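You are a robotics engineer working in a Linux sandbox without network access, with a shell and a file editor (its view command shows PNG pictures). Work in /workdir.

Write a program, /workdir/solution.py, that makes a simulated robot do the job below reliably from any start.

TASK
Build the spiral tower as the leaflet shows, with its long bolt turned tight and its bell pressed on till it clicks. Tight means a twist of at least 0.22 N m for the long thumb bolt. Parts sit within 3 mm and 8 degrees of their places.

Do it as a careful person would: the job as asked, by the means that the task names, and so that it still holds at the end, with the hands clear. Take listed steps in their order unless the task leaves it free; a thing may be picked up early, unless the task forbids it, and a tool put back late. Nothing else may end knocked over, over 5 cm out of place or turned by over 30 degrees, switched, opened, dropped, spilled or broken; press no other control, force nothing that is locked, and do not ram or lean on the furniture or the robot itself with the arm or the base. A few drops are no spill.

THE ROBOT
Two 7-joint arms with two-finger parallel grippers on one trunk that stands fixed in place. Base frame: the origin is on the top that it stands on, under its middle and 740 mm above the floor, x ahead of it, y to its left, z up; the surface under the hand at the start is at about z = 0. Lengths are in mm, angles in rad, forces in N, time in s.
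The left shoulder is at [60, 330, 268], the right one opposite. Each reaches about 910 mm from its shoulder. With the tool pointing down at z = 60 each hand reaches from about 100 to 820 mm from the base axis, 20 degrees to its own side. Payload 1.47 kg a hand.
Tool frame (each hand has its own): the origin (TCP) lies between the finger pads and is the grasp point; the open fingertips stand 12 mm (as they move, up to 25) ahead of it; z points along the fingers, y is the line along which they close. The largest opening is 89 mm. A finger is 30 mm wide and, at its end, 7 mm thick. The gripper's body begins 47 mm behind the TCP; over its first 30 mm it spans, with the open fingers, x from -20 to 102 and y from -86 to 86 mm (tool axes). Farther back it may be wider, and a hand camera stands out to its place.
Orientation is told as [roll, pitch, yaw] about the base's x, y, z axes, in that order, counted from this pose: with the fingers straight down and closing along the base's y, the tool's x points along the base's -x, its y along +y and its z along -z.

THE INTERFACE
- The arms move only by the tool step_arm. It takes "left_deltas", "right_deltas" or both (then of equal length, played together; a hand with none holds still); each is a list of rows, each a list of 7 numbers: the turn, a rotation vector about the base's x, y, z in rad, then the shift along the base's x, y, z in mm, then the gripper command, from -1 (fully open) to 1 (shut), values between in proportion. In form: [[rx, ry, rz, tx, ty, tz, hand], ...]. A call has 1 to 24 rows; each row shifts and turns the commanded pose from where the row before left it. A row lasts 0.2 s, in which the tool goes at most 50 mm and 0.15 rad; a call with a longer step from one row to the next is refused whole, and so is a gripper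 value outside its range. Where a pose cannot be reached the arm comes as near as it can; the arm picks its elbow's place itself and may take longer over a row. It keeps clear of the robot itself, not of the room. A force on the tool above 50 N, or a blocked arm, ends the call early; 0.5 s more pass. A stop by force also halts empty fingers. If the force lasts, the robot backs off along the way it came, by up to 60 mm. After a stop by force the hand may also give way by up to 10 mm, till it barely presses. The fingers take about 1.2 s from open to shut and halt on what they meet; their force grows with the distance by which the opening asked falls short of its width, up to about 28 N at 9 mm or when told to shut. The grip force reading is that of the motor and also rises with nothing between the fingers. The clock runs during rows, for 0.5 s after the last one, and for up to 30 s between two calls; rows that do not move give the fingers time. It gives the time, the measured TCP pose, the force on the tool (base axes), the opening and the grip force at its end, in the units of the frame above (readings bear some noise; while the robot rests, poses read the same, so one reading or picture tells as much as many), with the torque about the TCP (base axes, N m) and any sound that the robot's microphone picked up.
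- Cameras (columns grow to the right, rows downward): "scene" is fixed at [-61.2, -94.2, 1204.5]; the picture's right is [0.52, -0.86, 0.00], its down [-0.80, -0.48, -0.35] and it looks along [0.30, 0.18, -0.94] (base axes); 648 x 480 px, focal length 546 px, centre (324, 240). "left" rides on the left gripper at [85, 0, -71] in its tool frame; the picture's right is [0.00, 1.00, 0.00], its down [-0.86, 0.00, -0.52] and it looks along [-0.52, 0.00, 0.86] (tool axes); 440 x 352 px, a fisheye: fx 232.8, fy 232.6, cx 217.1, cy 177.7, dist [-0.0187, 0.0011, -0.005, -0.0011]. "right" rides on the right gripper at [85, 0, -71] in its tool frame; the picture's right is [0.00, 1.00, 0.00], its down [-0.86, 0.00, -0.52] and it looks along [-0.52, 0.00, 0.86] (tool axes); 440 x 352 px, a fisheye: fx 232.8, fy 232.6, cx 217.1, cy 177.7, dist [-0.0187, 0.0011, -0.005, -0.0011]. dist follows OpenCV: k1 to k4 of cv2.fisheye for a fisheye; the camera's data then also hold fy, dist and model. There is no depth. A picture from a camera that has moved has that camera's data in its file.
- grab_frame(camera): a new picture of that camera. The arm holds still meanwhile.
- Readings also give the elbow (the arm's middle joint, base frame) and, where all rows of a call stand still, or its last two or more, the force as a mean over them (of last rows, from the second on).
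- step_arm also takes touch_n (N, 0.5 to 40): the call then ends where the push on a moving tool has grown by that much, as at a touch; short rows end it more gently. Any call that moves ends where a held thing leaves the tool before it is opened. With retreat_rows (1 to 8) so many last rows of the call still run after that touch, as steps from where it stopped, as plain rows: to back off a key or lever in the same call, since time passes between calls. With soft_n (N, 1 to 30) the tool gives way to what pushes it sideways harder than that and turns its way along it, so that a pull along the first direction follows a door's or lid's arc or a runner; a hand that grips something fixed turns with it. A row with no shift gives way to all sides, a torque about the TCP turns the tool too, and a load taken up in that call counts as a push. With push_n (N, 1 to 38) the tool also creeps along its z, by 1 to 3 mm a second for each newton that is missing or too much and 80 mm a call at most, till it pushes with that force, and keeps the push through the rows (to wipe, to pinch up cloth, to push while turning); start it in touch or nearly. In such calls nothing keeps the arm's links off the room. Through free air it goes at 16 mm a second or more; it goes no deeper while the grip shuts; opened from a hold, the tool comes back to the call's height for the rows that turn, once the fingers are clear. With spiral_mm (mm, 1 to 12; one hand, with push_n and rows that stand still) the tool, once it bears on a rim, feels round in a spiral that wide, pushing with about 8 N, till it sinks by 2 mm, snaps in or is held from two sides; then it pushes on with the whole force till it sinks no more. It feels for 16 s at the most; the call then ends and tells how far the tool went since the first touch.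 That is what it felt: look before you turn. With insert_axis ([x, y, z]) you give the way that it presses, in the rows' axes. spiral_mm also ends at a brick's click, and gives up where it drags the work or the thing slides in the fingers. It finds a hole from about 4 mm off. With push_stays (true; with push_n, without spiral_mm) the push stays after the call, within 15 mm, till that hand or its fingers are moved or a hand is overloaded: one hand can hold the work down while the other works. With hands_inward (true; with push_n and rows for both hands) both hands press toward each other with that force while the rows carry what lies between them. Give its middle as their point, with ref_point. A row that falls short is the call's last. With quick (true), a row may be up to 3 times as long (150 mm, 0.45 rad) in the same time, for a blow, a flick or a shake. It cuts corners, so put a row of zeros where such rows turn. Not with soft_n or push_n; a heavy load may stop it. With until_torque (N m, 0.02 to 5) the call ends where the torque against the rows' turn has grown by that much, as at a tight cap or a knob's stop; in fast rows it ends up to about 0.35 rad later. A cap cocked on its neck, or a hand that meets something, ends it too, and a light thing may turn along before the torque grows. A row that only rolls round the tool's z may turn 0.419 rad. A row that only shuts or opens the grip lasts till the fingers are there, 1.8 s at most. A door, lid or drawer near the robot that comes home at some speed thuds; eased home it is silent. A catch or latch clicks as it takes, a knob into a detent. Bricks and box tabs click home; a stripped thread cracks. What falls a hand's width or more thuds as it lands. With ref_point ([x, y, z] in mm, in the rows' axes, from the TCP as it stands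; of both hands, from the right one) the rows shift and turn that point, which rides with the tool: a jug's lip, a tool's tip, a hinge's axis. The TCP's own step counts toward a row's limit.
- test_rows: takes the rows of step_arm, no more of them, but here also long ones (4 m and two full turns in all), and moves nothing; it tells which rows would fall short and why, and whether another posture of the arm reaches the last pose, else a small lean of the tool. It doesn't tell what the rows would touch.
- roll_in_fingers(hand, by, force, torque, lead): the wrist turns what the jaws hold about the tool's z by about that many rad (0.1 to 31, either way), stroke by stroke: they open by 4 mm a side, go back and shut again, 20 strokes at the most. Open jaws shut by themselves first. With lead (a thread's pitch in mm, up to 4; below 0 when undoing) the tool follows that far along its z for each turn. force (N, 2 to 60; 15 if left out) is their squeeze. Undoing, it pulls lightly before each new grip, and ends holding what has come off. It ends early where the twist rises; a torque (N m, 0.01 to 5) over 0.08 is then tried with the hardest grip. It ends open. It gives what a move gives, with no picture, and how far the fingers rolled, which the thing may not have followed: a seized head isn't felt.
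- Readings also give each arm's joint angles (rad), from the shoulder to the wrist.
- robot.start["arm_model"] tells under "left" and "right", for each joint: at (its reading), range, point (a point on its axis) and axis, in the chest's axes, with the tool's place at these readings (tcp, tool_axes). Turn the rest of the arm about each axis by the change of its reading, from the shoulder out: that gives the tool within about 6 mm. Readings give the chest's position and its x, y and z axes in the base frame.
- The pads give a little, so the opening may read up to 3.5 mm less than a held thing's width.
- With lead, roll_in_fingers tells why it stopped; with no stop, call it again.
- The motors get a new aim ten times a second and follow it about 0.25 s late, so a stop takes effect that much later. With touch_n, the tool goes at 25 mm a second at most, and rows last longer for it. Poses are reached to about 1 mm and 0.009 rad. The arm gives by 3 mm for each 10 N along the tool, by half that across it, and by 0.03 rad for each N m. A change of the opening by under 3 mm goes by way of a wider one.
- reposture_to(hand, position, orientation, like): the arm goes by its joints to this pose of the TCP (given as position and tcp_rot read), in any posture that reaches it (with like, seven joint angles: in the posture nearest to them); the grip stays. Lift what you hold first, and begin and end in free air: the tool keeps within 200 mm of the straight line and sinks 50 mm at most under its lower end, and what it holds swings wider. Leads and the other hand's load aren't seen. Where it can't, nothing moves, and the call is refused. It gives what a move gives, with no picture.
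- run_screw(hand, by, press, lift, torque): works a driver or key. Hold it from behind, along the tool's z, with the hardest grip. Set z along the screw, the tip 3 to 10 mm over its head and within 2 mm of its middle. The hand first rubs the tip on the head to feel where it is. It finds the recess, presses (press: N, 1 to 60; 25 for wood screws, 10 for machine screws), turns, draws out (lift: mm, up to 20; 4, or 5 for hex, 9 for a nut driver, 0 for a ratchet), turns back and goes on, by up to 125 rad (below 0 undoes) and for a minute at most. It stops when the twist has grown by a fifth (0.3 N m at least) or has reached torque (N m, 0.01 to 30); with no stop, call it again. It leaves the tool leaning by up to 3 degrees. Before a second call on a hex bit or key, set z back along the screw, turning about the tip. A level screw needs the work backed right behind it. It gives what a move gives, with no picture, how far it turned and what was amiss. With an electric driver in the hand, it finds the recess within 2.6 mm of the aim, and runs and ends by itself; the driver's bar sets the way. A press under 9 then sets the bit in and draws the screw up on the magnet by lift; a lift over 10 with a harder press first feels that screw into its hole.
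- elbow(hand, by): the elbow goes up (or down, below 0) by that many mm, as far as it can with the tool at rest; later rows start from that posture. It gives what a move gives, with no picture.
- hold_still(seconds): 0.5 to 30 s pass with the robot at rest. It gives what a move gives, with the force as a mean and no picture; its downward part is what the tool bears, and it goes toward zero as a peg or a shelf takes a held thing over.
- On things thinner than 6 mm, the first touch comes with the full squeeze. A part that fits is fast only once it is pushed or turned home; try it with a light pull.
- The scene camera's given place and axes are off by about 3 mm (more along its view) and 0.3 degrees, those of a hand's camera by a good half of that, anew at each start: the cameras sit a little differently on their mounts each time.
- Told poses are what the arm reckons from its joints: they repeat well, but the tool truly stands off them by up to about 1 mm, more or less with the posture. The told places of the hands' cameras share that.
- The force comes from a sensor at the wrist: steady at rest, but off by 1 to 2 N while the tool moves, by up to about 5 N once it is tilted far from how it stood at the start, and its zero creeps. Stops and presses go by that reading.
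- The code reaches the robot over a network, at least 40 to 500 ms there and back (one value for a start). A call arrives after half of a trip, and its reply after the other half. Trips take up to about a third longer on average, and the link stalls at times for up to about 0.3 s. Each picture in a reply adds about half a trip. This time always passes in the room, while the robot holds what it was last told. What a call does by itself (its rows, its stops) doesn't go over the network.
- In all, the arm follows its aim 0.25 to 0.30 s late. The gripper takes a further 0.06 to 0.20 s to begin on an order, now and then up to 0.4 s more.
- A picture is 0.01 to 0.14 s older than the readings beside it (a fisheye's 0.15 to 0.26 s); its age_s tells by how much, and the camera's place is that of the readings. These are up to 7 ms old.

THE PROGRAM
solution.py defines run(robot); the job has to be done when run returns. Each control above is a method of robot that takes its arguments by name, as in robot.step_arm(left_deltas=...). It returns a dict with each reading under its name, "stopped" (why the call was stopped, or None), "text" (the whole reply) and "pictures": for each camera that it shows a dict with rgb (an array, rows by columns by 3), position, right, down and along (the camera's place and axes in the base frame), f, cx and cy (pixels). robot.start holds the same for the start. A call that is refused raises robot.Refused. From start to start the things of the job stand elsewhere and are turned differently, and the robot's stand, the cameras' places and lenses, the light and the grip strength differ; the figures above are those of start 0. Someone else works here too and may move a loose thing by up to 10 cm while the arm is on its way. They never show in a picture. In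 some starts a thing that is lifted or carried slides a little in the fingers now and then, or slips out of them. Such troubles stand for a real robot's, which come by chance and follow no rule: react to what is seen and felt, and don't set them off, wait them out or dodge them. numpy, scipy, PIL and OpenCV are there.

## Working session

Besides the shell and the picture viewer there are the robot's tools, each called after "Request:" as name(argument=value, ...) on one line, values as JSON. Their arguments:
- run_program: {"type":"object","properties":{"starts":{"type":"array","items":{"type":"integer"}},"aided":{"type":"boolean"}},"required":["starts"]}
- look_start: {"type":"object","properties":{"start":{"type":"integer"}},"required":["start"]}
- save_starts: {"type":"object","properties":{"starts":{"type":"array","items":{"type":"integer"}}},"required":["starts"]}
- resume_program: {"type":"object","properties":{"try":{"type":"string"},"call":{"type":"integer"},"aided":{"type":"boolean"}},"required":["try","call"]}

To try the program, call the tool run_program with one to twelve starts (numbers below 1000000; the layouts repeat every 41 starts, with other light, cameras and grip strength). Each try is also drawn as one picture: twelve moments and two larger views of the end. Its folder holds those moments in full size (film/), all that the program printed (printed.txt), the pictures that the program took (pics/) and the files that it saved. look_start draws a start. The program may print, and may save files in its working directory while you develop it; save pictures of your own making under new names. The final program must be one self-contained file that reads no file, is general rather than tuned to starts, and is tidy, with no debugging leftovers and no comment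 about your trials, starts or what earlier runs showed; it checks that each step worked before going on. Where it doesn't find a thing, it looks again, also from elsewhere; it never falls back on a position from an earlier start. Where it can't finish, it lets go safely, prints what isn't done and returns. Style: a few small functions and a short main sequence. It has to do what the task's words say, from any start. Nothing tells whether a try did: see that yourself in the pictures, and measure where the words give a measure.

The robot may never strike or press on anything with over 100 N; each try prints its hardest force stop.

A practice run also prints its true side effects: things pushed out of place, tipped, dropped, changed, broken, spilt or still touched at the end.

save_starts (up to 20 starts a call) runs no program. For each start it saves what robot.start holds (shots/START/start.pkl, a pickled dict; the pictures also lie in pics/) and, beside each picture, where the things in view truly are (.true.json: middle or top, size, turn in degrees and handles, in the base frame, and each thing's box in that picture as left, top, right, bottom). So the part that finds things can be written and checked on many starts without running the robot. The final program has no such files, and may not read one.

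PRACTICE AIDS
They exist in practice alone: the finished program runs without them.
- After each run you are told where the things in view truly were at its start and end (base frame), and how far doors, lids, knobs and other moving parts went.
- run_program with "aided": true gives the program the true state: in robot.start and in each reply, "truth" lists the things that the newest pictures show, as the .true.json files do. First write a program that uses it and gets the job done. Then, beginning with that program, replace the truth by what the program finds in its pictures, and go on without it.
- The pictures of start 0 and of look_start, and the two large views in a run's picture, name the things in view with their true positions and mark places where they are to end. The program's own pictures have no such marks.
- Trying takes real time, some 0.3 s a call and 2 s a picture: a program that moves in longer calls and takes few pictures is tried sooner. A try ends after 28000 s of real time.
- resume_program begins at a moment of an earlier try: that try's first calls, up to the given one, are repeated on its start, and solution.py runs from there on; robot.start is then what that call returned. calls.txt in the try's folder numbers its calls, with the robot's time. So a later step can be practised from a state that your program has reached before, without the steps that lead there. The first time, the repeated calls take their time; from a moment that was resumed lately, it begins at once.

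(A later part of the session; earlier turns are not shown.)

Request:
run_program(starts=[2,14,25])

```text
start 2: the program ran to its end; ended at 0 s after 0 calls; force stops 0; side effects: none; picture: runs/010_start2/film.png
truly, at the start (base frame, mm): spiral tower base middle [343.0, -33.0, 14.0], turned 88.0 degrees; foot drum middle [177.0, -74.0, 15.0], turned 125.0 degrees; catch cup middle [420.0, -543.0, 8.0], turned -110.0 degrees; run-out chute middle [384.0, -205.0, 21.0], turned 102.0 degrees; spiral ramp middle [170.0, 35.0, 11.0], turned 81.0 degrees; spiral ramp middle [381.0, 422.0, 15.0], turned 101.0 degrees; spiral ramp middle [184.0, -196.0, 14.0], turned -167.0 degrees; spiral ramp middle [442.0, 275.0, 15.0], turned -5.0 degrees; spiral ramp middle [522.0, 477.0, 14.0], turned 26.0 degrees; spiral ramp middle [256.0, 426.0, 15.0], turned -3.0 degrees; spiral ramp middle [345.0, 280.0, 15.0], turned -6.0 degrees; funnel bracket middle [477.0, -284.0, 15.0], turned -147.0 degrees; brass collar middle [564.0, -289.0, 4.0], turned -98.0 degrees; ball funnel middle [475.0, -31.0, 16.0], turned -141.0 degrees; bell post middle [448.0, -464.0, 22.0], turned 72.0 degrees; long thumb bolt middle [307.0, -503.0, 11.0], turned 168.0 degrees
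truly, at the end (base frame, mm): spiral tower base middle [343.0, -33.0, 14.0], turned 88.0 degrees; foot drum middle [177.0, -74.0, 15.0], turned 125.0 degrees; catch cup middle [420.0, -543.0, 8.0], turned -110.0 degrees; run-out chute middle [384.0, -205.0, 21.0], turned 102.0 degrees; spiral ramp middle [170.0, 35.0, 11.0], turned 81.0 degrees; spiral ramp middle [381.0, 422.0, 15.0], turned 101.0 degrees; spiral ramp middle [184.0, -196.0, 14.0], turned -167.0 degrees; spiral ramp middle [442.0, 275.0, 15.0], turned -5.0 degrees; spiral ramp middle [522.0, 477.0, 14.0], turned 26.0 degrees; spiral ramp middle [256.0, 426.0, 15.0], turned -3.0 degrees; spiral ramp middle [345.0, 280.0, 15.0], turned -6.0 degrees; funnel bracket middle [477.0, -284.0, 15.0], turned -147.0 degrees; brass collar middle [564.0, -289.0, 4.0], turned -98.0 degrees; ball funnel middle [475.0, -31.0, 16.0], turned -141.0 degrees; bell post middle [448.0, -464.0, 22.0], turned 72.0 degrees; long thumb bolt middle [307.0, -503.0, 11.0], turned 168.0 degrees
FAILED step 0 NameError("name 'CAMERA' is not defined")

start 14: the program ran to its end; ended at 0 s after 0 calls; force stops 0; side effects: none; picture: runs/010_start14/film.png
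truly, at the start (base frame, mm): spiral tower base middle [276.0, 156.0, 14.0], turned -83.0 degrees; foot drum middle [241.0, -57.0, 19.0], turned 23.0 degrees; catch cup middle [118.0, 33.0, 8.0], turned 43.0 degrees; run-out chute middle [558.0, -269.0, 17.0], turned -46.0 degrees; spiral ramp middle [204.0, 369.0, 15.0], turned 3.0 degrees; spiral ramp middle [338.0, 570.0, 16.0], turned -42.0 degrees; spiral ramp middle [267.0, -387.0, 11.0], turned 75.0 degrees; spiral ramp middle [398.0, 372.0, 15.0], turned -1.0 degrees; spiral ramp middle [549.0, 516.0, 11.0], turned -152.0 degrees; spiral ramp middle [180.0, 551.0, 16.0], turned 9.0 degrees; spiral ramp middle [301.0, 371.0, 15.0], turned -2.0 degrees; funnel bracket middle [221.0, -150.0, 15.0], turned 8.0 degrees; brass collar middle [431.0, -255.0, 8.0], turned -93.0 degrees; ball funnel middle [421.0, 167.0, 16.0], turned -65.0 degrees; bell post middle [192.0, -272.0, 26.0], turned -58.0 degrees; long thumb bolt middle [579.0, -186.0, 9.0], turned 99.0 degrees
truly, at the end (base frame, mm): spiral tower base middle [276.0, 156.0, 14.0], turned -83.0 degrees; foot drum middle [241.0, -57.0, 19.0], turned 23.0 degrees; catch cup middle [118.0, 33.0, 8.0], turned 43.0 degrees; run-out chute middle [558.0, -269.0, 17.0], turned -46.0 degrees; spiral ramp middle [204.0, 369.0, 15.0], turned 3.0 degrees; spiral ramp middle [338.0, 570.0, 16.0], turned -42.0 degrees; spiral ramp middle [267.0, -387.0, 11.0], turned 75.0 degrees; spiral ramp middle [398.0, 372.0, 15.0], turned -1.0 degrees; spiral ramp middle [549.0, 516.0, 11.0], turned -152.0 degrees; spiral ramp middle [180.0, 551.0, 16.0], turned 9.0 degrees; spiral ramp middle [301.0, 371.0, 15.0], turned -2.0 degrees; funnel bracket middle [221.0,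 -150.0, 15.0], turned 8.0 degrees; brass collar middle [431.0, -255.0, 8.0], turned -93.0 degrees; ball funnel middle [421.0, 167.0, 16.0], turned -65.0 degrees; bell post middle [192.0, -272.0, 26.0], turned -58.0 degrees; long thumb bolt middle [579.0, -186.0, 9.0], turned 99.0 degrees
FAILED step 0 NameError("name 'CAMERA' is not defined")

start 25: the program ran to its end; ended at 0 s after 0 calls; force stops 0; side effects: none; picture: runs/010_start25/film.png
truly, at the start (base frame, mm): spiral tower base middle [298.0, 76.0, 14.0], turned -166.0 degrees; foot drum middle [191.0, -285.0, 15.0], turned 149.0 degrees; catch cup middle [270.0, -479.0, 8.0], turned 147.0 degrees; run-out chute middle [477.0, -29.0, 17.0], turned 30.0 degrees; spiral ramp middle [248.0, 292.0, 15.0], turned 97.0 degrees; spiral ramp middle [344.0, 446.0, 15.0], turned 2.0 degrees; spiral ramp middle [333.0, -144.0, 16.0], turned -73.0 degrees; spiral ramp middle [455.0, 314.0, 15.0], turned 4.0 degrees; spiral ramp middle [441.0, 454.0, 15.0], turned 7.0 degrees; spiral ramp middle [170.0, 436.0, 12.0], turned -74.0 degrees; spiral ramp middle [359.0, 304.0, 15.0], turned 3.0 degrees; funnel bracket middle [295.0, -354.0, 15.0], turned -59.0 degrees; brass collar middle [425.0, -387.0, 8.0], turned 163.0 degrees; ball funnel middle [475.0, 44.0, 16.0], turned 97.0 degrees; bell post middle [628.0, -274.0, 22.0], turned -68.0 degrees; long thumb bolt middle [403.0, -264.0, 13.0], turned -66.0 degrees
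truly, at the end (base frame, mm): spiral tower base middle [298.0, 76.0, 14.0], turned -166.0 degrees; foot drum middle [191.0, -285.0, 15.0], turned 149.0 degrees; catch cup middle [270.0, -479.0, 8.0], turned 147.0 degrees; run-out chute middle [477.0, -29.0, 17.0], turned 30.0 degrees; spiral ramp middle [248.0, 292.0, 15.0], turned 97.0 degrees; spiral ramp middle [344.0, 446.0, 15.0], turned 2.0 degrees; spiral ramp middle [333.0, -144.0, 16.0], turned -73.0 degrees; spiral ramp middle [455.0, 314.0, 15.0], turned 4.0 degrees; spiral ramp middle [441.0, 454.0, 15.0], turned 7.0 degrees; spiral ramp middle [170.0, 436.0, 12.0], turned -74.0 degrees; spiral ramp middle [359.0, 304.0, 15.0], turned 3.0 degrees; funnel bracket middle [295.0, -354.0, 15.0], turned -59.0 degrees; brass collar middle [425.0, -387.0, 8.0], turned 163.0 degrees; ball funnel middle [475.0, 44.0, 16.0], turned 97.0 degrees; bell post middle [628.0, -274.0, 22.0], turned -68.0 degrees; long thumb bolt middle [403.0, -264.0, 13.0], turned -66.0 degrees
FAILED step 0 NameError("name 'CAMERA' is not defined")
```

```bash
cd /workdir && ls -la && wc -l src/*.py && cat build.sh
```

```text
total 220
drwxr-xr-x  8 agent agent  4096 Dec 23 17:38 .
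drwxr-xr-x 22 root  root   4096 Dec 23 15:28 ..
-rw-r--r--  1 agent agent  2590 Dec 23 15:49 base_lib.py
-rwxr-xr-x  1 agent agent   353 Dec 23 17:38 build.sh
-rw-r--r--  1 agent agent  1302 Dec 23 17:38 dev.py
-rw-r--r--  1 agent agent  6594 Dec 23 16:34 dims.py
-rw-r--r--  1 agent agent   498 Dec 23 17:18 explore.py
-rw-r--r--  1 agent agent  3156 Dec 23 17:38 harness.py
-rw-r--r--  1 agent agent  1443 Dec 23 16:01 kin.py
drwxr-xr-x  2 agent agent  4096 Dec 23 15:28 pics
-rwxr-xr-x  1 agent agent    74 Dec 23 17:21 py
drwxr-xr-x 22 agent agent  4096 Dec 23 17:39 runs
drwxr-xr-x 33 agent agent  4096 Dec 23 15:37 shots
-rw-r--r--  1 agent agent 62818 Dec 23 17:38 solution.py
drwxr-xr-x  2 agent agent  4096 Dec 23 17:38 src
drwxr-xr-x  3 agent agent  4096 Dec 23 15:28 start0
drwxr-xr-x  2 agent agent  4096 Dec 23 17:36 tmp
-rw-r--r--  1 agent agent 79426 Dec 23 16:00 truth.pkl
-rw-r--r--  1 agent agent  1660 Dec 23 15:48 vlib.py
  112 src/a_shapes.py
  120 src/b_parts.py
  151 src/c_vision.py
  226 src/d_find.py
  226 src/e_arm.py
   98 src/f_plan.py
  255 src/g_job.py
 1188 total
#!/bin/bash
# build.sh dev [LAST] [RESUME ck] [extra.py]  |  build.sh final
cd /workdir
if [ "$1" = final ]; then cat src/*.py | grep -v '# DEV$' > solution.py
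else cat src/*.py harness.py $4 > solution.py; echo "LAST=${2:-99}; RESUME='${3:+/workdir/$3}'; VERBOSE=${V:-0}" >> solution.py; fi
python -c "import ast;ast.parse(open('solution.py').read())"
```

```bash
cd /workdir && cat src/a_shapes.py src/b_parts.py
```

```text
import copy
import functools
import itertools
from dataclasses import dataclass, replace
from typing import NamedTuple

import cv2
import numpy as np
from scipy.spatial import ConvexHull
from scipy.spatial.transform import Rotation

PI = np.pi
UP = np.array([0.0, 0.0, 1.0])


# ---------------------------------------------------------------- poses

def pose(x=0.0, y=0.0, z=0.0, yaw=0.0, pitch=0.0, roll=0.0):
    T = np.eye(4)
    T[:3, :3] = Rotation.from_euler("xyz", [roll, pitch, yaw]).as_matrix()
    T[:3, 3] = x, y, z
    return T


def inv(T):
    return np.linalg.inv(T)


def apply(T, points):
    return np.asarray(points) @ T[:3, :3].T + T[:3, 3]


def nudged(T, twist):
    """T shifted by twist[:3] and turned about its own origin by twist[3:], in base axes."""
    N = T.copy()
    N[:3, :3] = Rotation.from_rotvec(twist[3:]).as_matrix() @ T[:3, :3]
    N[:3, 3] += twist[:3]
    return N


def twist_between(A, B):
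    return np.r_[B[:3, 3] - A[:3, 3], Rotation.from_matrix(B[:3, :3] @ A[:3, :3].T).as_rotvec()]


def raised(T, height):
    return pose(z=height) @ T


def wrap(angle):
    return (angle + PI) % (2 * PI) - PI


def heading(T):
    return np.arctan2(T[1, 0], T[0, 0])


def norm(v):
    return np.linalg.norm(v, axis=-1)


# ---------------------------------------------------------------- shapes

def loft(sections, closed=False):
    """Outward triangles of the solid through a row of equally long loops."""
    a = np.asarray(sections, float)
    b = np.roll(a, -1, 0)
    caps = []
    if not closed:
        caps = [[s[0], s[i], s[i + 1]] for s in (a[0][::-1], a[-1]) for i in range(1, len(s) - 1)]
        a, b = a[:-1], b[:-1]
    c, d = np.roll(a, -1, 1), np.roll(b, -1, 1)
    tris = np.concatenate([np.stack(t, 2).reshape(-1, 3, 3) for t in ((a, c, d), (a, d, b))]
                          + [np.reshape(caps, (-1, 3, 3))])
    return tris if np.linalg.det(tris).sum() > 0 else tris[:, ::-1]


def lathe(profile, sides=32, x=0.0, y=0.0):
    """The solid swept by a loop of (radius, height) about an upright axis."""
    angles = PI / 2 + np.arange(sides) * 2 * PI / sides
    return loft([[(x + r * np.cos(a), y + r * np.sin(a), z) for r, z in profile] for a in angles], True)


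def ring(inner, outer, z0, z1, **where):
    return lathe([(inner, z0), (outer, z0), (outer, z1), (inner, z1)], **where)


def box(x0, x1, y0, y1, z0, z1):
    return loft([[(x0, y0, z), (x1, y0, z), (x1, y1, z), (x0, y1, z)] for z in (z0, z1)])


class Shape:
    """Triangles, and points along the edges at which a picture can show a line."""

    def __init__(self, *solids, spacing=1.5):
        tris = np.concatenate(solids)
        normals = np.cross(tris[:, 1] - tris[:, 0], tris[:, 2] - tris[:, 0])
        keep = norm(normals) > 1e-6
        self.tris, self.normals = tris[keep], normals[keep] / norm(normals[keep])[:, None]
        self.corners = np.unique(self.tris.reshape(-1, 3).round(3), axis=0)
        faces, rows = {}, []
        for tri, normal in zip(self.tris.round(3) + 0.0, self.normals):
            for a, b in zip(tri, np.roll(tri, 1, 0)):
                faces[(*a, *b)] = normal
        for ends, left in faces.items():
            right = faces.get(ends[3:] + ends[:3])
            if right is not None and ends[:3] < ends[3:] and left @ right < 0.998:
                a, b = np.reshape(ends, (2, 3))
                count = max(1, round(norm(b - a) / spacing))
                rows += [(a + (b - a) * (i + 0.5) / count, (b - a) / norm(b - a), left, right)
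                         for i in range(count)]
        self.points, self.tangents, self.left, self.right = np.swapaxes(rows, 0, 1)
        self.sharp = np.sum(self.left * self.right, 1) < 0.8


# ---------------------------------------------------------------- the parts

def hexagon(across, bore, z0, z1, x=0.0, y=0.0):
    """A bored hexagonal boss whose flats face along x."""
    sections = []
    for i in range(24):
        angle, outer = PI / 2 + i * PI / 12, across / 2 / np.cos((i % 4 - 2) * PI / 12)
        sections.append([(x + r * np.cos(angle), y + r * np.sin(angle), z)
                         for r, z in ((bore, z0), (outer, z0), (outer, z1), (bore, z1))])
    return loft(sections, True)


def board(length, width, height, corner=8.0):
    outline = [(sx * (length / 2 - corner) + corner * np.cos(a), sy * (width / 2 - corner) + corner * np.sin(a))
               for k, (sx, sy) in enumerate([(1, 1), (-1, 1), (-1, -1), (1, -1)])
               for a in (k + np.linspace(0, 1, 5)) * PI / 2]
    return loft([[(x, y, z) for x, y in outline] for z in (0, height)])


def half_turn(r0, r1, z0, z1):
    """A strip that sinks by one ramp's height on its way round the -x side."""
    return loft([[(-r * np.sin(PI * t), r * np.cos(PI * t), z + RAMP_RISE * (1 - t))
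                  for r, z in ((r0, z0), (r1, z0), (r1, z1), (r0, z1))] for t in np.linspace(0, 1, 19)])


def trough(y0, y1, z0, z1):
    """A strip that slopes along the chute."""
    return loft([[(x, y, z + fall) for y, z in ((y0, z0), (y1, z0), (y1, z1), (y0, z1))]
                 for x, fall in ((-32.7, 0), (32.7, -4.8))])


def all_round(z, depth, width, count=12):
    return [Grip((0, 0, z), PI * i / count, depth, width) for i in range(count)]


class Grip(NamedTuple):
    """Where the pads meet a part: their middle, the way they close, how far they reach past it."""
    point: tuple
    angle: float
    depth: float
    width: float
    fits: bool = True   # false for a grip that only serves to move the part about


@dataclass(eq=False)
class Kind:
    name: str
    colour: str
    shape: Shape
    turns: int          # how often it looks the same in a full turn; 0 for a round part
    grips: list = ()
    socket: float = 4.5  # how deep it goes onto or into its seat
    coats: list = ()     # colour and triangles of each piece, if not all of one colour

    def __post_init__(self):
        self.coats = self.coats or [(self.colour, self.shape.tris)]


RAMP_RISE, BOARD_TOP, TRAY_FLOOR = 12.0, 22.0, 4.0
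TOWER, WELL = pose(-40, 13, BOARD_TOP), pose(60, -32, BOARD_TOP)
RING = pose(yaw=2 * PI / 3) @ pose(45.5)

BOARD = board(224, 156, BOARD_TOP)
BOSSES = np.concatenate([apply(TOWER, hexagon(21.4, 3.1, 0, 4.5)), box(-18.55, 0.55, -36.7, -27.3, BOARD_TOP, 26.4),
                         apply(WELL, ring(4.7, 9.5, 0, 6))])
BASE = Kind("base", "wood", Shape(BOARD, BOSSES, spacing=2), 1, coats=[("wood", BOARD), ("black", BOSSES)])
DRUM = Kind("foot drum", "orange", Shape(ring(4.5, 19.8, 0, 25.5), hexagon(21.6, 4.5, 25.5, 30)), 6,
            all_round(20, 7, 39.5))
CUP = Kind("catch cup", "white", Shape(
    lathe([(10, 0), (34.3, 0), (34.3, 15), (31.2, 15), (31.2, 3), (10, 3)], 48)), 0, all_round(10, 6, 68), 6)
CHUTE = Kind("chute", "orange", Shape(
    trough(-10.6, -8, 24, 34), trough(8, 10.6, 24, 34), trough(-9, 9, 24.2, 26.5), box(-18, 12, -10, 10, 0, 21)), 1,
    [Grip((0, 0, 26), PI / 2, 8, 21), Grip((0, 0, 27), 0, 4, 65.4, False)])
GREEN = Kind("green ramp", "green", Shape(
    ring(10.5, 17.6, 0, RAMP_RISE), hexagon(21.6, 4.5, RAMP_RISE, 16.5),
    half_turn(34.5, 37, 0, 10.3), half_turn(53, 55.5, 0, 10.3), half_turn(35.5, 54.5, 0.3, 2),
    *[apply(pose(yaw=a), box(16, 35, -4.2, 4.2, 7.9, 11.9)) for a in (5 * PI / 6, 7 * PI / 6)]), 1,
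    [Grip((0, 0, 14.5), PI * i / 3, 2.3, 21.6) for i in range(3)])
WHITE = replace(GREEN, name="white ramp", colour="white", coats=())
BRACKET = Kind("funnel bracket", "orange", Shape(
    ring(3.3, 17.2, 0, 22), apply(RING, box(-30, -12, -7.5, 7.5, 18, 22)), apply(RING, ring(9.4, 14.7, 18, 22))), 1,
    all_round(16, 7, 34))
COLLAR = Kind("brass collar", "brass", Shape(ring(3.5, 13.2, 0, 8)), 0, all_round(5, 3.5, 26.3), 0)
SHAFT = lathe([(0, 0), (2.2, 0), (2.2, 5), (3, 6), (3, 141), (0, 141)], 16)
KNOB = lathe([(0, 141), (16, 141), (16, 158), (0, 158)], 24)
BOLT = Kind("thumb bolt", "black", Shape(SHAFT, KNOB), 0, 
            [Grip((0, 0, 149), PI / 2, 7, 33), Grip((0, 0, 115), PI / 2, 7, 6, False)], 135,
            [("black", KNOB), ("steel", SHAFT)])
POST = Kind("bell post", "black", Shape(
    lathe([(0, 0), (4.3, 0), (4.3, 12), (6.6, 12), (6.6, 35), (2.7, 35), (2.7, 42.5), (0, 42.5)], 24)), 0,
    all_round(29, 6, 13.7), 12)
FUNNEL = Kind("funnel", "white", Shape(
    lathe([(7, 0), (8.8, 0), (8.8, 8), (24, 24), (24, 32), (21.3, 32), (21.3, 25), (7, 10)])), 0,
    all_round(28, 6, 48), 8, [("white", ring(17, 24, 26, 32))])
BELL = Kind("bell", "brass", Shape(
    lathe([(0, 7), (15, 7), (15, 0), (16.5, 0), (16.5, 5), (15.7, 9.5), (13.8, 13.5), (10.5, 17), (5.7, 19.5),
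           (5.7, 30), (0, 30)])), 0, all_round(26, 5, 12.2), 7)
KINDS = [BASE, *[GREEN] * 4, *[WHITE] * 3, CUP, FUNNEL, DRUM, CHUTE, BRACKET, COLLAR, BELL, BOLT, POST]

LEAFLET_WIDTH, LEAFLET_LEAN = 400.0, 0.52
LEAFLET = np.concatenate([apply(pose(pitch=LEAFLET_LEAN), box(0, 5, -LEAFLET_WIDTH / 2, LEAFLET_WIDTH / 2, z, z + 15))
                          for z in range(0, 305, 15)])
TRAY = Kind("tray", "blue", Shape(
    box(-150, 150, -146, 146, 0, TRAY_FLOOR), *[box(x, x + 3, -146, 146, 0, 9) for x in (-150, 147)],
    *[box(-147, 147, y, y + 3, 0, 9) for y in (-146, 143)], spacing=4), 4)
HOLDERS = np.concatenate([lathe([(0, 0), (r, 0), (r, top), (0, top)], 12, 99, y)
                          for y, r, top in ((104, 15, 14), (-38, 11, 20), (-110, 14, 48))])
ROBOT_FEET = np.concatenate([lathe([(0, 0), (r, 0), (r, top), (0, top)], 16, 60, y)
                             for y in (-330, 330) for r, top in ((65, 12), (51, 330))] + [box(-60, 60, -55, 55, 0, 330)])

# The leaflet's steps: each part, the part that receives it, and its place in the base's frame.
RAMPS = [(WHITE if i % 2 else GREEN, raised(TOWER, 25.5 + i * RAMP_RISE) @ pose(yaw=i * PI)) for i in range(7)]
TOP = raised(TOWER, 25.5 + 7 * RAMP_RISE)
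STEPS = [(DRUM, BASE, TOWER), (CUP, BASE, WELL), (CHUTE, BASE, pose(-6, -32, BOARD_TOP)),
         *[(kind, below, place) for (kind, place), below in zip(RAMPS, [DRUM] + [kind for kind, _ in RAMPS])],
         (BRACKET, GREEN, TOP), (COLLAR, BRACKET, raised(TOP, 22)), (BOLT, COLLAR, raised(TOP, 30 - 141)),
         (POST, BASE, raised(WELL, 6 - 12)), (FUNNEL, BRACKET, raised(TOP @ RING, 22 - 8.5)),
         (BELL, POST, raised(WELL, 6 + 23 - 7))]
```

```bash
cd /workdir && cat src/c_vision.py src/d_find.py
```

```text
# ---------------------------------------------------------------- pictures

class View:
    """A picture from a hand's fisheye camera; hidden holds triangles that block its sight."""

    def __init__(self, picture, mount, hidden=()):
        self.lens, self.hidden = picture, list(hidden)
        self.told = np.eye(4)
        axes = np.column_stack([picture[k] for k in ("right", "down", "along")])
        self.told[:3, :3] = Rotation.from_matrix(axes).as_matrix()
        self.told[:3, 3] = picture["position"]
        self.frame = self.told @ mount
        self.rgb = cv2.GaussianBlur(picture["rgb"].astype(np.float32), (0, 0), 0.6)
        self.tone = 40 * np.log(self.rgb + 40)
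        gy, gx = np.gradient(self.tone, axis=(0, 1))
        xx, xy, yy = (cv2.GaussianBlur((a * b).sum(2), (0, 0), 0.7) for a, b in ((gx, gx), (gx, gy), (gy, gy)))
        self.grain = np.dstack([xx - yy, 2 * xy]) / (xx + yy + 4)[..., None]

    @property
    def eye(self):
        return self.frame[:3, 3]

    def project(self, points):
        p = (points - self.eye) @ self.frame[:3, :3]
        r = np.maximum(norm(p[..., :2]), 1e-9)
        angle = np.minimum(np.arctan2(r, p[..., 2]), 1.3)
        bent = angle * np.polyval([*self.lens["dist"][::-1], 1], angle ** 2)
        scale = (bent / r)[..., None] * (self.lens["f"], self.lens["fy"])
        return p[..., :2] * scale + (self.lens["cx"], self.lens["cy"])

    def shows(self, pixels):
        off = pixels - (self.lens["cx"], self.lens["cy"])
        return (norm(off) < 222) & np.all((pixels > 3) & (pixels < np.array(self.rgb.shape[1::-1]) - 4), -1)

    def covered(self, points, tris):
        """Which of the points lie behind one of the triangles."""
        tris = tris - self.eye
        tris = tris[np.linalg.det(tris) < -1e-3]
        rays = (points - self.eye) * (1 - 0.6 / norm(points - self.eye))[:, None]
        a, b, c = np.linalg.inv(tris).transpose(2, 0, 1).astype(np.float32) @ rays.T.astype(np.float32)
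        return ((a > 0) & (b > 0) & (c > 0) & (a + b + c > 1)).any(0)

    def edges(self, shape, T):
        """Indices of the shape's edge points that can be seen when it stands at T."""
        rays = shape.points - apply(inv(T), self.eye)
        left, right = np.sum(rays * shape.left, 1) < 0, np.sum(rays * shape.right, 1) < 0
        index = np.flatnonzero((left ^ right) | (left & shape.sharp))
        index = index[self.shows(self.project(apply(T, shape.points[index])))]
        for tris in [*self.hidden, apply(T, shape.tris)]:
            index = index[~self.covered(apply(T, shape.points[index]), tris)]
        return index

    def across(self, shape, T, index):
        """Pixels of edge points, and the picture's unit vectors across those edges."""
        pixels = self.project(apply(T, shape.points[index]))
        along = self.project(apply(T, shape.points[index] + 0.5 * shape.tangents[index])) - pixels
        return pixels, along[:, ::-1] * (1, -1) / np.maximum(norm(along), 1e-6)[:, None]

    def agreement(self, pixels, normals):
        """Mean over edge points of how clearly the picture shows a line of their direction (up to 1)."""
        grain = cv2.remap(self.grain, pixels.astype(np.float32), None, cv2.INTER_LINEAR)
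        nx, ny = normals.T
        return np.sum(grain[..., 0] * (nx * nx - ny * ny) + grain[..., 1] * 2 * nx * ny, -1) / (len(nx) + 10)

    def gaps(self, pixels, normals, reach):
        """How far across each edge the picture's own line lies, and the weight that it deserves."""
        steps = np.arange(-reach - 1, reach + 1.01, 0.5)
        spots = pixels[:, None] + steps[:, None] * normals[:, None]
        along = (normals[:, ::-1] * (1, -1))[:, None]
        tone = sum(cv2.remap(self.tone, (spots + k * along).astype(np.float32), None, cv2.INTER_CUBIC)
                   for k in (-1, 0, 1)) / 3
        slope = norm(tone[:, 2:] - tone[:, :-2])
        before, peak, after = slope[:, :-2], slope[:, 1:-1], slope[:, 2:]
        clear = peak ** 2 / (peak ** 2 + 4.0) * ((peak >= before) & (peak > after))
        gap = steps[2:-2] + 0.25 * (before - after) / np.minimum(before - 2 * peak + after, -1e-6)
        best = np.arange(len(pixels)), np.argmax(clear * np.exp(-2 * (steps[2:-2] / reach) ** 2), 1)
        gap = np.clip(gap[best], -reach, reach)
        return gap, clear[best] / (1 + (gap / (0.35 * reach)) ** 2) ** 2

    def equations(self, shape, T, reach):
        """For each visible edge point: its place, pixels moved per mm of shift, gap and weight."""
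        index = self.edges(shape, T)
        if not len(index):
            return np.zeros((0, 3)), np.zeros((0, 3)), np.zeros(0), np.zeros(0)
        points = apply(T, shape.points[index])
        pixels, normals = self.across(shape, T, index)
        slope = np.stack([np.sum((self.project(points + 0.1 * e) - pixels) * normals, 1) / 0.1
                          for e in np.eye(3)], 1)
        return (points, slope, *self.gaps(pixels, normals, reach))


def match(view, shape, T):
    """How well the picture shows the shape at T, from about 0 to 1."""
    index = view.edges(shape, T)
    if not len(index):
        return 0.0
    pixels, normals = view.across(shape, T, index)
    return view.agreement(pixels[None], normals)[0]


def shuffle(view, shape, T, span, turn, ways=np.eye(3)[:2]):
    """The best pose on a grid of shifts along two ways and of turns about the upright."""
    index = view.edges(shape, T)
    if not len(index):
        return T
    shifts = np.array(list(itertools.product(np.linspace(-span, span, 15), repeat=2))) @ ways
    best = []
    for angle in np.linspace(-turn, turn, 7 if turn else 1):
        turned = nudged(T, [0, 0, 0, 0, 0, angle])
        pixels = view.project(apply(turned, shape.points[index]) + shifts[:, None])
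        scores = view.agreement(pixels, view.across(shape, turned, index)[1])
        best.append((scores.max(), *shifts[scores.argmax()], 0, 0, angle))
    return nudged(T, max(best)[1:])


def refine(views, shape, T, doubt, expected=None, reaches=(4, 3, 3, 2, 2, 2)):
    """The pose at which the shape's edges lie on the pictures' lines.

    doubt tells how far (mm and rad, base axes) it may be from the expected pose."""
    expected = T if expected is None else expected
    stiffness = np.diag(1 / np.square(doubt))
    for reach in reaches:
        H, b = stiffness.copy(), stiffness @ twist_between(T, expected)
        for view in views:
            points, slope, gap, weight = view.equations(shape, T, reach)
            J = np.c_[slope, np.cross(points - T[:3, 3], slope)]
            H += J.T @ (J * weight[:, None])
            b += J.T @ (weight * gap)
        T = nudged(T, np.linalg.solve(H, b))
    return T


def calibrate(views, shape, T):
    """How a camera really sits on its hand, and where the shape lies, from views all round it."""
    doubt = np.array([30, 30, 0.5, 1e-3, 1e-3, 0.3, 3, 3, 3, 0.007, 0.007, 0.007])
    total = np.zeros(12)
    for reach in (10, 8, 8, 6, 6, 4, 3, 3, 2, 2):
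        H, b = np.diag(1 / doubt ** 2), -total / doubt ** 2
        for view in views:
            view.frame = view.told @ nudged(np.eye(4), total[6:])
            points, slope, gap, weight = view.equations(shape, T, reach)
            axes = view.frame[:3, :3]
            J = np.c_[slope, np.cross(points - T[:3, 3], slope),
                      -slope @ axes, -np.cross(points - view.eye, slope) @ axes]
            H += J.T @ (J * weight[:, None])
            b += J.T @ (weight * gap)
        step = np.linalg.solve(H, b)
        T, total = nudged(T, step[:6]), total + step
    return nudged(np.eye(4), total[6:]), T


# ---------------------------------------------------------------- finding things from above

CELL, MAP_LEVEL = 2.0, 8.0
MAP_CORNER, MAP_SIZE = np.array([-200.0, -1100.0]), np.array([1200, 2100])


def fill(canvas, polygons, values):
    for polygon, value in zip(np.round(np.asarray(polygons)[..., ::-1] * 8).astype(np.int32), values):
        cv2.fillConvexPoly(canvas, polygon, value, cv2.LINE_8, 3)
    return canvas


def square(size):
    return np.ones((int(size) // 2 * 2 + 1,) * 2, np.uint8)


def median(light, size):
    return cv2.medianBlur((light * 45).astype(np.uint8), size) / 45


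def ramp_up(value, low, high):
    return np.clip((value - low) / (high - low), 0, 1)


def overlap(sure, outline):
    """Shared area of a colour and an outline over their joint area, counted near the outline."""
    shared = np.sum(sure * outline)
    return shared / (outline.sum() + np.sum(sure * cv2.dilate(outline, square(9))) - shared)


class Plan:
    """A view laid flat on the table, with how surely each cell shows each colour."""

    def __init__(self, view):
        self.view = view
        cells = np.moveaxis(np.indices((MAP_SIZE / CELL).astype(int)), 0, -1)
        self.places = np.dstack([cells * CELL + MAP_CORNER, np.full(cells.shape[:2], MAP_LEVEL)])
        pixels = view.project(self.places)
        self.steep = (view.eye[2] - MAP_LEVEL) / norm(self.places - view.eye)
        self.seen = view.shows(pixels) & (self.steep > 0.45)
        for tris in view.hidden:
            self.seen[self.seen] = ~view.covered(self.places[self.seen], tris)
        self.seen = cv2.erode(self.seen.astype(np.uint8), square(5)) > 0
        r, g, b = np.log(cv2.remap(view.rgb, pixels.astype(np.float32), None, cv2.INTER_LINEAR) + 8).transpose(2, 0, 1)
        self.warmth, self.light = r - b, (r + g + b) / 3
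        self.colours = {name: sure * self.seen for name, sure in self.sort(r - b, g - (r + b) / 2).items()}

    def sort(self, warm, green):
        grey = ramp_up(warm, -0.4, -0.2) * ramp_up(warm, 0.45, 0.3) * ramp_up(green, 0.3, 0.15)
        table = self.seen & (grey > 0.9)
        table = table if table.sum() > 500 else self.seen
        tint = warm - np.quantile(warm[table], 0.3)
        table = table & (tint < 0.06)
        ground = median(np.where(table, self.light, np.median(self.light[table])), 71)
        around, near = median(self.light, 27), median(self.light, 9)
        gold = ramp_up(green - 0.13 * warm, 0.02, 0.06) * ramp_up(warm, 0.1, 0.3) * ramp_up(green - warm, 0.1, -0.1)
        orange = np.maximum(ramp_up(warm, 0.75, 0.95), ramp_up(warm, 0.25, 0.5) * ramp_up(green, 0.03, -0.02))
        return {"green": ramp_up(green, 0.4, 0.7) * ramp_up(green - warm, 0, 0.2),
                "blue": ramp_up(warm, -0.3, -0.45) * ramp_up(green, 0.3, 0.15),
                "brass": cv2.dilate(gold, square(3)) * 0.7 + 0.3 * gold,
                "orange": orange * (1 - gold),
                "wood": ramp_up(warm, 0.25, 0.4) * ramp_up(warm, 1.1, 0.95) * ramp_up(green, 0.25, 0.18),
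                "white": grey * ramp_up(self.light - ground + 2 * np.clip(tint, -0.05, 0.12), 0.1, 0.35),
                "black": ramp_up(around - self.light, 0.4, 0.75) * ramp_up(abs(warm), 0.65, 0.4) * (green < 0.3),
                "steel": ramp_up(abs(self.light - near), 0.05, 0.25) * ramp_up(warm, -0.55, -0.35) * (warm < 0.3)}

    def cast(self, points):
        """The cells at which these points appear."""
        eye = self.view.eye
        flat = eye[:2] + (points[..., :2] - eye[:2]) * (eye[2] - MAP_LEVEL) / (eye[2] - points[..., 2:])
        return (flat - MAP_CORNER) / CELL

    def outline(self, tris, corner, size):
        """The share of each cell of a window that the triangles cover."""
        tris = tris[np.linalg.det(tris - self.view.eye) < 0]
        fine = fill(np.zeros(np.multiply(size, 3), np.uint8), (self.cast(tris) - corner) * 3 + 1, itertools.repeat(1))
        return cv2.resize(fine.astype(np.float32), tuple(size[::-1]), interpolation=cv2.INTER_AREA)

    def without(self, parts):
        """A copy in which these parts have no colour."""
        taken = np.zeros(self.seen.shape, np.uint8)
        for part in parts:
            fill(taken, self.cast(part.tris), itertools.repeat(1))
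        free, rest = cv2.dilate(taken, square(5)) == 0, copy.copy(self)
        rest.colours = {name: sure * free for name, sure in self.colours.items()}
        return rest

    def blobs(self, colour):
        """Middle and half size (cells) of each patch of a colour."""
        mask = cv2.morphologyEx((self.colours[colour] > 0.5).astype(np.uint8), cv2.MORPH_CLOSE, square(3))
        stats = cv2.connectedComponentsWithStats(mask)[2][1:]
        return [(np.array([top + h // 2, left + w // 2]), max(w, h) // 2, area)
                for left, top, w, h, area in stats if area * CELL ** 2 > 70]

    def best_pose(self, kind, rest, middle, half):
        """The pose near a patch at which a part explains most of its colour, and how well (0 to 1)."""
        eye, anchor = self.view.eye, apply(rest, kind.coats[0][1].reshape(-1, 3))
        anchor = (anchor.min(0) + anchor.max(0)) / 2
        spot = eye[:2] + (middle * CELL + MAP_CORNER - eye[:2]) * (eye[2] - anchor[2]) / (eye[2] - MAP_LEVEL)
        centred = pose(-anchor[0], -anchor[1]) @ rest
        size = norm(apply(centred, kind.shape.corners)[:, :2]).max()
        span = 2 * PI / (kind.turns or 1) if kind.turns or abs(rest[2, 2]) < 0.99 else 0
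        best, slack = (-np.inf, 0.0, rest), half // 2 + 4
        for yaw in np.linspace(0, span, int(span * size / 6) + 1, endpoint=False):
            T = pose(*spot, 0, yaw) @ centred
            cells = self.cast(apply(T, kind.shape.corners))
            corner = np.floor(cells.min(0)).astype(int) - 4
            extent = np.ceil(cells.max(0)).astype(int) + 5 - corner
            if np.any(corner < slack) or np.any(corner + extent + slack > self.seen.shape):
                continue
            window = tuple(slice(c - slack, c + e + slack) for c, e in zip(corner, extent))
            layers = [(self.colours[colour][window], self.outline(apply(T, tris), corner, extent))
                      for colour, tris in kind.coats]
            gain = sum(cv2.matchTemplate((sure - 0.4 * self.seen[window]).astype(np.float32), outline, cv2.TM_CCORR)
                       for sure, outline in layers)
            if gain.max() > best[0]:
                i, j = np.unravel_index(gain.argmax(), gain.shape)
                share = np.prod([overlap(sure[i:i + extent[0], j:j + extent[1]], outline) for sure, outline in layers])
                best = gain.max(), share ** (1 / len(layers)), pose((i - slack) * CELL, (j - slack) * CELL) @ T
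        return best[1:]

    def sightings(self, kind, rests):
        """(overlap, part) for each place at which a part of this kind could lie."""
        least = 0.1 * np.prod(np.sort(np.ptp(kind.coats[0][1].reshape(-1, 3), axis=0))[1:]) / CELL ** 2
        found, plan = [], self
        for _ in range(2):
            for (middle, half, area), rest in itertools.product(plan.blobs(kind.colour), rests):
                share, T = plan.best_pose(kind, rest, middle, half) if area > least else (0, None)
                if share > 0.3:
                    found.append((share, Part(kind, T)))
            plan = self.without([part for _, part in found])
        return found


def border(plans, axis, start, end):
    """The clearest long straight line on the bare table between two places on a base axis, or None."""
    steps = []
    for plan in plans:
        busy = ~plan.seen | (sum(plan.colours[c] for c in ("blue", "green", "orange")) > 0.3)
        bare = (cv2.dilate(busy.astype(np.uint8), square(11)) == 0) & (plan.places[..., 0] > 150)
        bare &= (plan.places[..., 0] < 650) if axis else (abs(plan.places[..., 1]) < 800)
        shade = np.stack([plan.light, 3 * plan.warmth])
        step = np.roll(shade, 2, axis + 1) - np.roll(shade, -2, axis + 1)
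        middle = np.ma.median(np.ma.array(step, mask=np.stack([~bare] * 2)), 2 - axis)
        steps.append(abs(middle.filled(0)).sum(0) * (bare.sum(1 - axis) > 60))
    places = np.arange(len(steps[0])) * CELL + MAP_CORNER[axis]
    score = np.max(steps, 0) * ((places - start) * (places - end) < 0)
    lines = places[score > max(0.15, 0.5 * score.max())]
    return min(lines, key=lambda line: abs(line - start), default=None)


def find_leaflet(plans):
    """Where the lower edge of the leaflet stands: the broad pale patch at the far side of the table."""
    paper = sum(p.colours["white"] * p.steep for p in plans) / (sum(p.seen * p.steep for p in plans) + 1e-6)
    half = int(LEAFLET_WIDTH / 2 / CELL)
    pattern = np.full((30, 2 * half + 40), -1, np.float32)
    pattern[15:, 20:-20] = 1
    score = cv2.filter2D(paper.astype(np.float32), -1, pattern)
    score *= (abs(plans[0].places[..., 0] - 520) < 110) & (abs(plans[0].places[..., 1]) < 400)
    return pose(*plans[0].places[np.unravel_index(score.argmax(), score.shape)][:2])


def resting_poses(kind):
    """The ways in which a part can lie on a level surface, the usual one first."""
    volumes = np.linalg.det(kind.shape.tris)
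    middle = volumes @ kind.shape.tris.sum(1) / 4 / volumes.sum()
    faces = ConvexHull(kind.shape.corners).equations
    heights = -faces[:, :3] @ middle - faces[:, 3]
    downs = [] if kind is BOLT else [-UP]
    for down, height in sorted(zip(faces[:, :3], heights), key=lambda face: face[1]):
        stable = np.all(faces[:, :3] @ (middle + height * down) + faces[:, 3] < 0.01)
        if kind.turns != 1:
            down = np.array([-norm(down[:2]), 0, down[2]])
        if stable and all(down @ other < 0.85 for other in downs):
            downs.append(down)
    poses = []
    for down in downs:
        T = pose(pitch=-np.arccos(np.clip(-down[2], -1, 1))) @ pose(yaw=PI - np.arctan2(down[1], down[0] - 1e-9))
        poses.append(raised(T, -apply(T, kind.shape.corners)[:, 2].min()))
    return poses


class Part:
    def __init__(self, kind, T):
        self.kind, self.T, self.seated = kind, T, False

    @property
    def tris(self):
        return apply(self.T, self.kind.shape.tris)

    @property
    def middle(self):
        return apply(self.T, self.kind.shape.corners.min(0) / 2 + self.kind.shape.corners.max(0) / 2)

    def overlaps(self, other):
        a, b = (cv2.convexHull(p.tris.reshape(-1, 3)[:, :2].astype(np.float32)) for p in (self, other))
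        return cv2.intersectConvexConvex(a, b)[0] > 0.6 * min(cv2.contourArea(a), cv2.contourArea(b))


def polish(view, kind, T):
    """A rough pose made to fit the picture's lines, and how well it then matches."""
    T = shuffle(view, kind.shape, T, 5, 0.02 if kind in (BASE, BOLT, TRAY) else 0.12 * bool(kind.turns or T[2, 2] < 0.9))
    T = refine([view], kind.shape, T, [3, 3, 0.1, 1e-3, 1e-3, 0.1])
    return T, match(view, kind.shape, T)


def spot(plans, kinds, known, allowed, fallen=False):
    """Parts of the wanted kinds (one entry each) that the plans show apart from the known ones."""
    found, wanted = [], list(kinds)
    for colour in dict.fromkeys(kind.colour for kind in wanted):
        options = []
        for plan in (plan.without(known + found) for plan in plans):
            for kind in dict.fromkeys(kind for kind in wanted if kind.colour == colour):
                rests = resting_poses(kind)
                for share, part in plan.sightings(kind, rests if fallen else rests[:1]):
                    if allowed(part.middle):
                        part.T, score = polish(plan.view, kind, part.T)
                        options.append((share * score, part))
        note(colour, [(p.kind.name[:7], int(p.middle[0]), int(p.middle[1]), int(q*100)) for q, p in sorted(options, key=lambda o: -o[0]) if q > .15])  # DEV
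        for quality, part in sorted(options, key=lambda option: -option[0]):
            if quality > 0.13 and part.kind in wanted and not any(p.kind.colour == colour and part.overlaps(p) for p in found):
                wanted.remove(part.kind)
                found.append(part)
    return found
```

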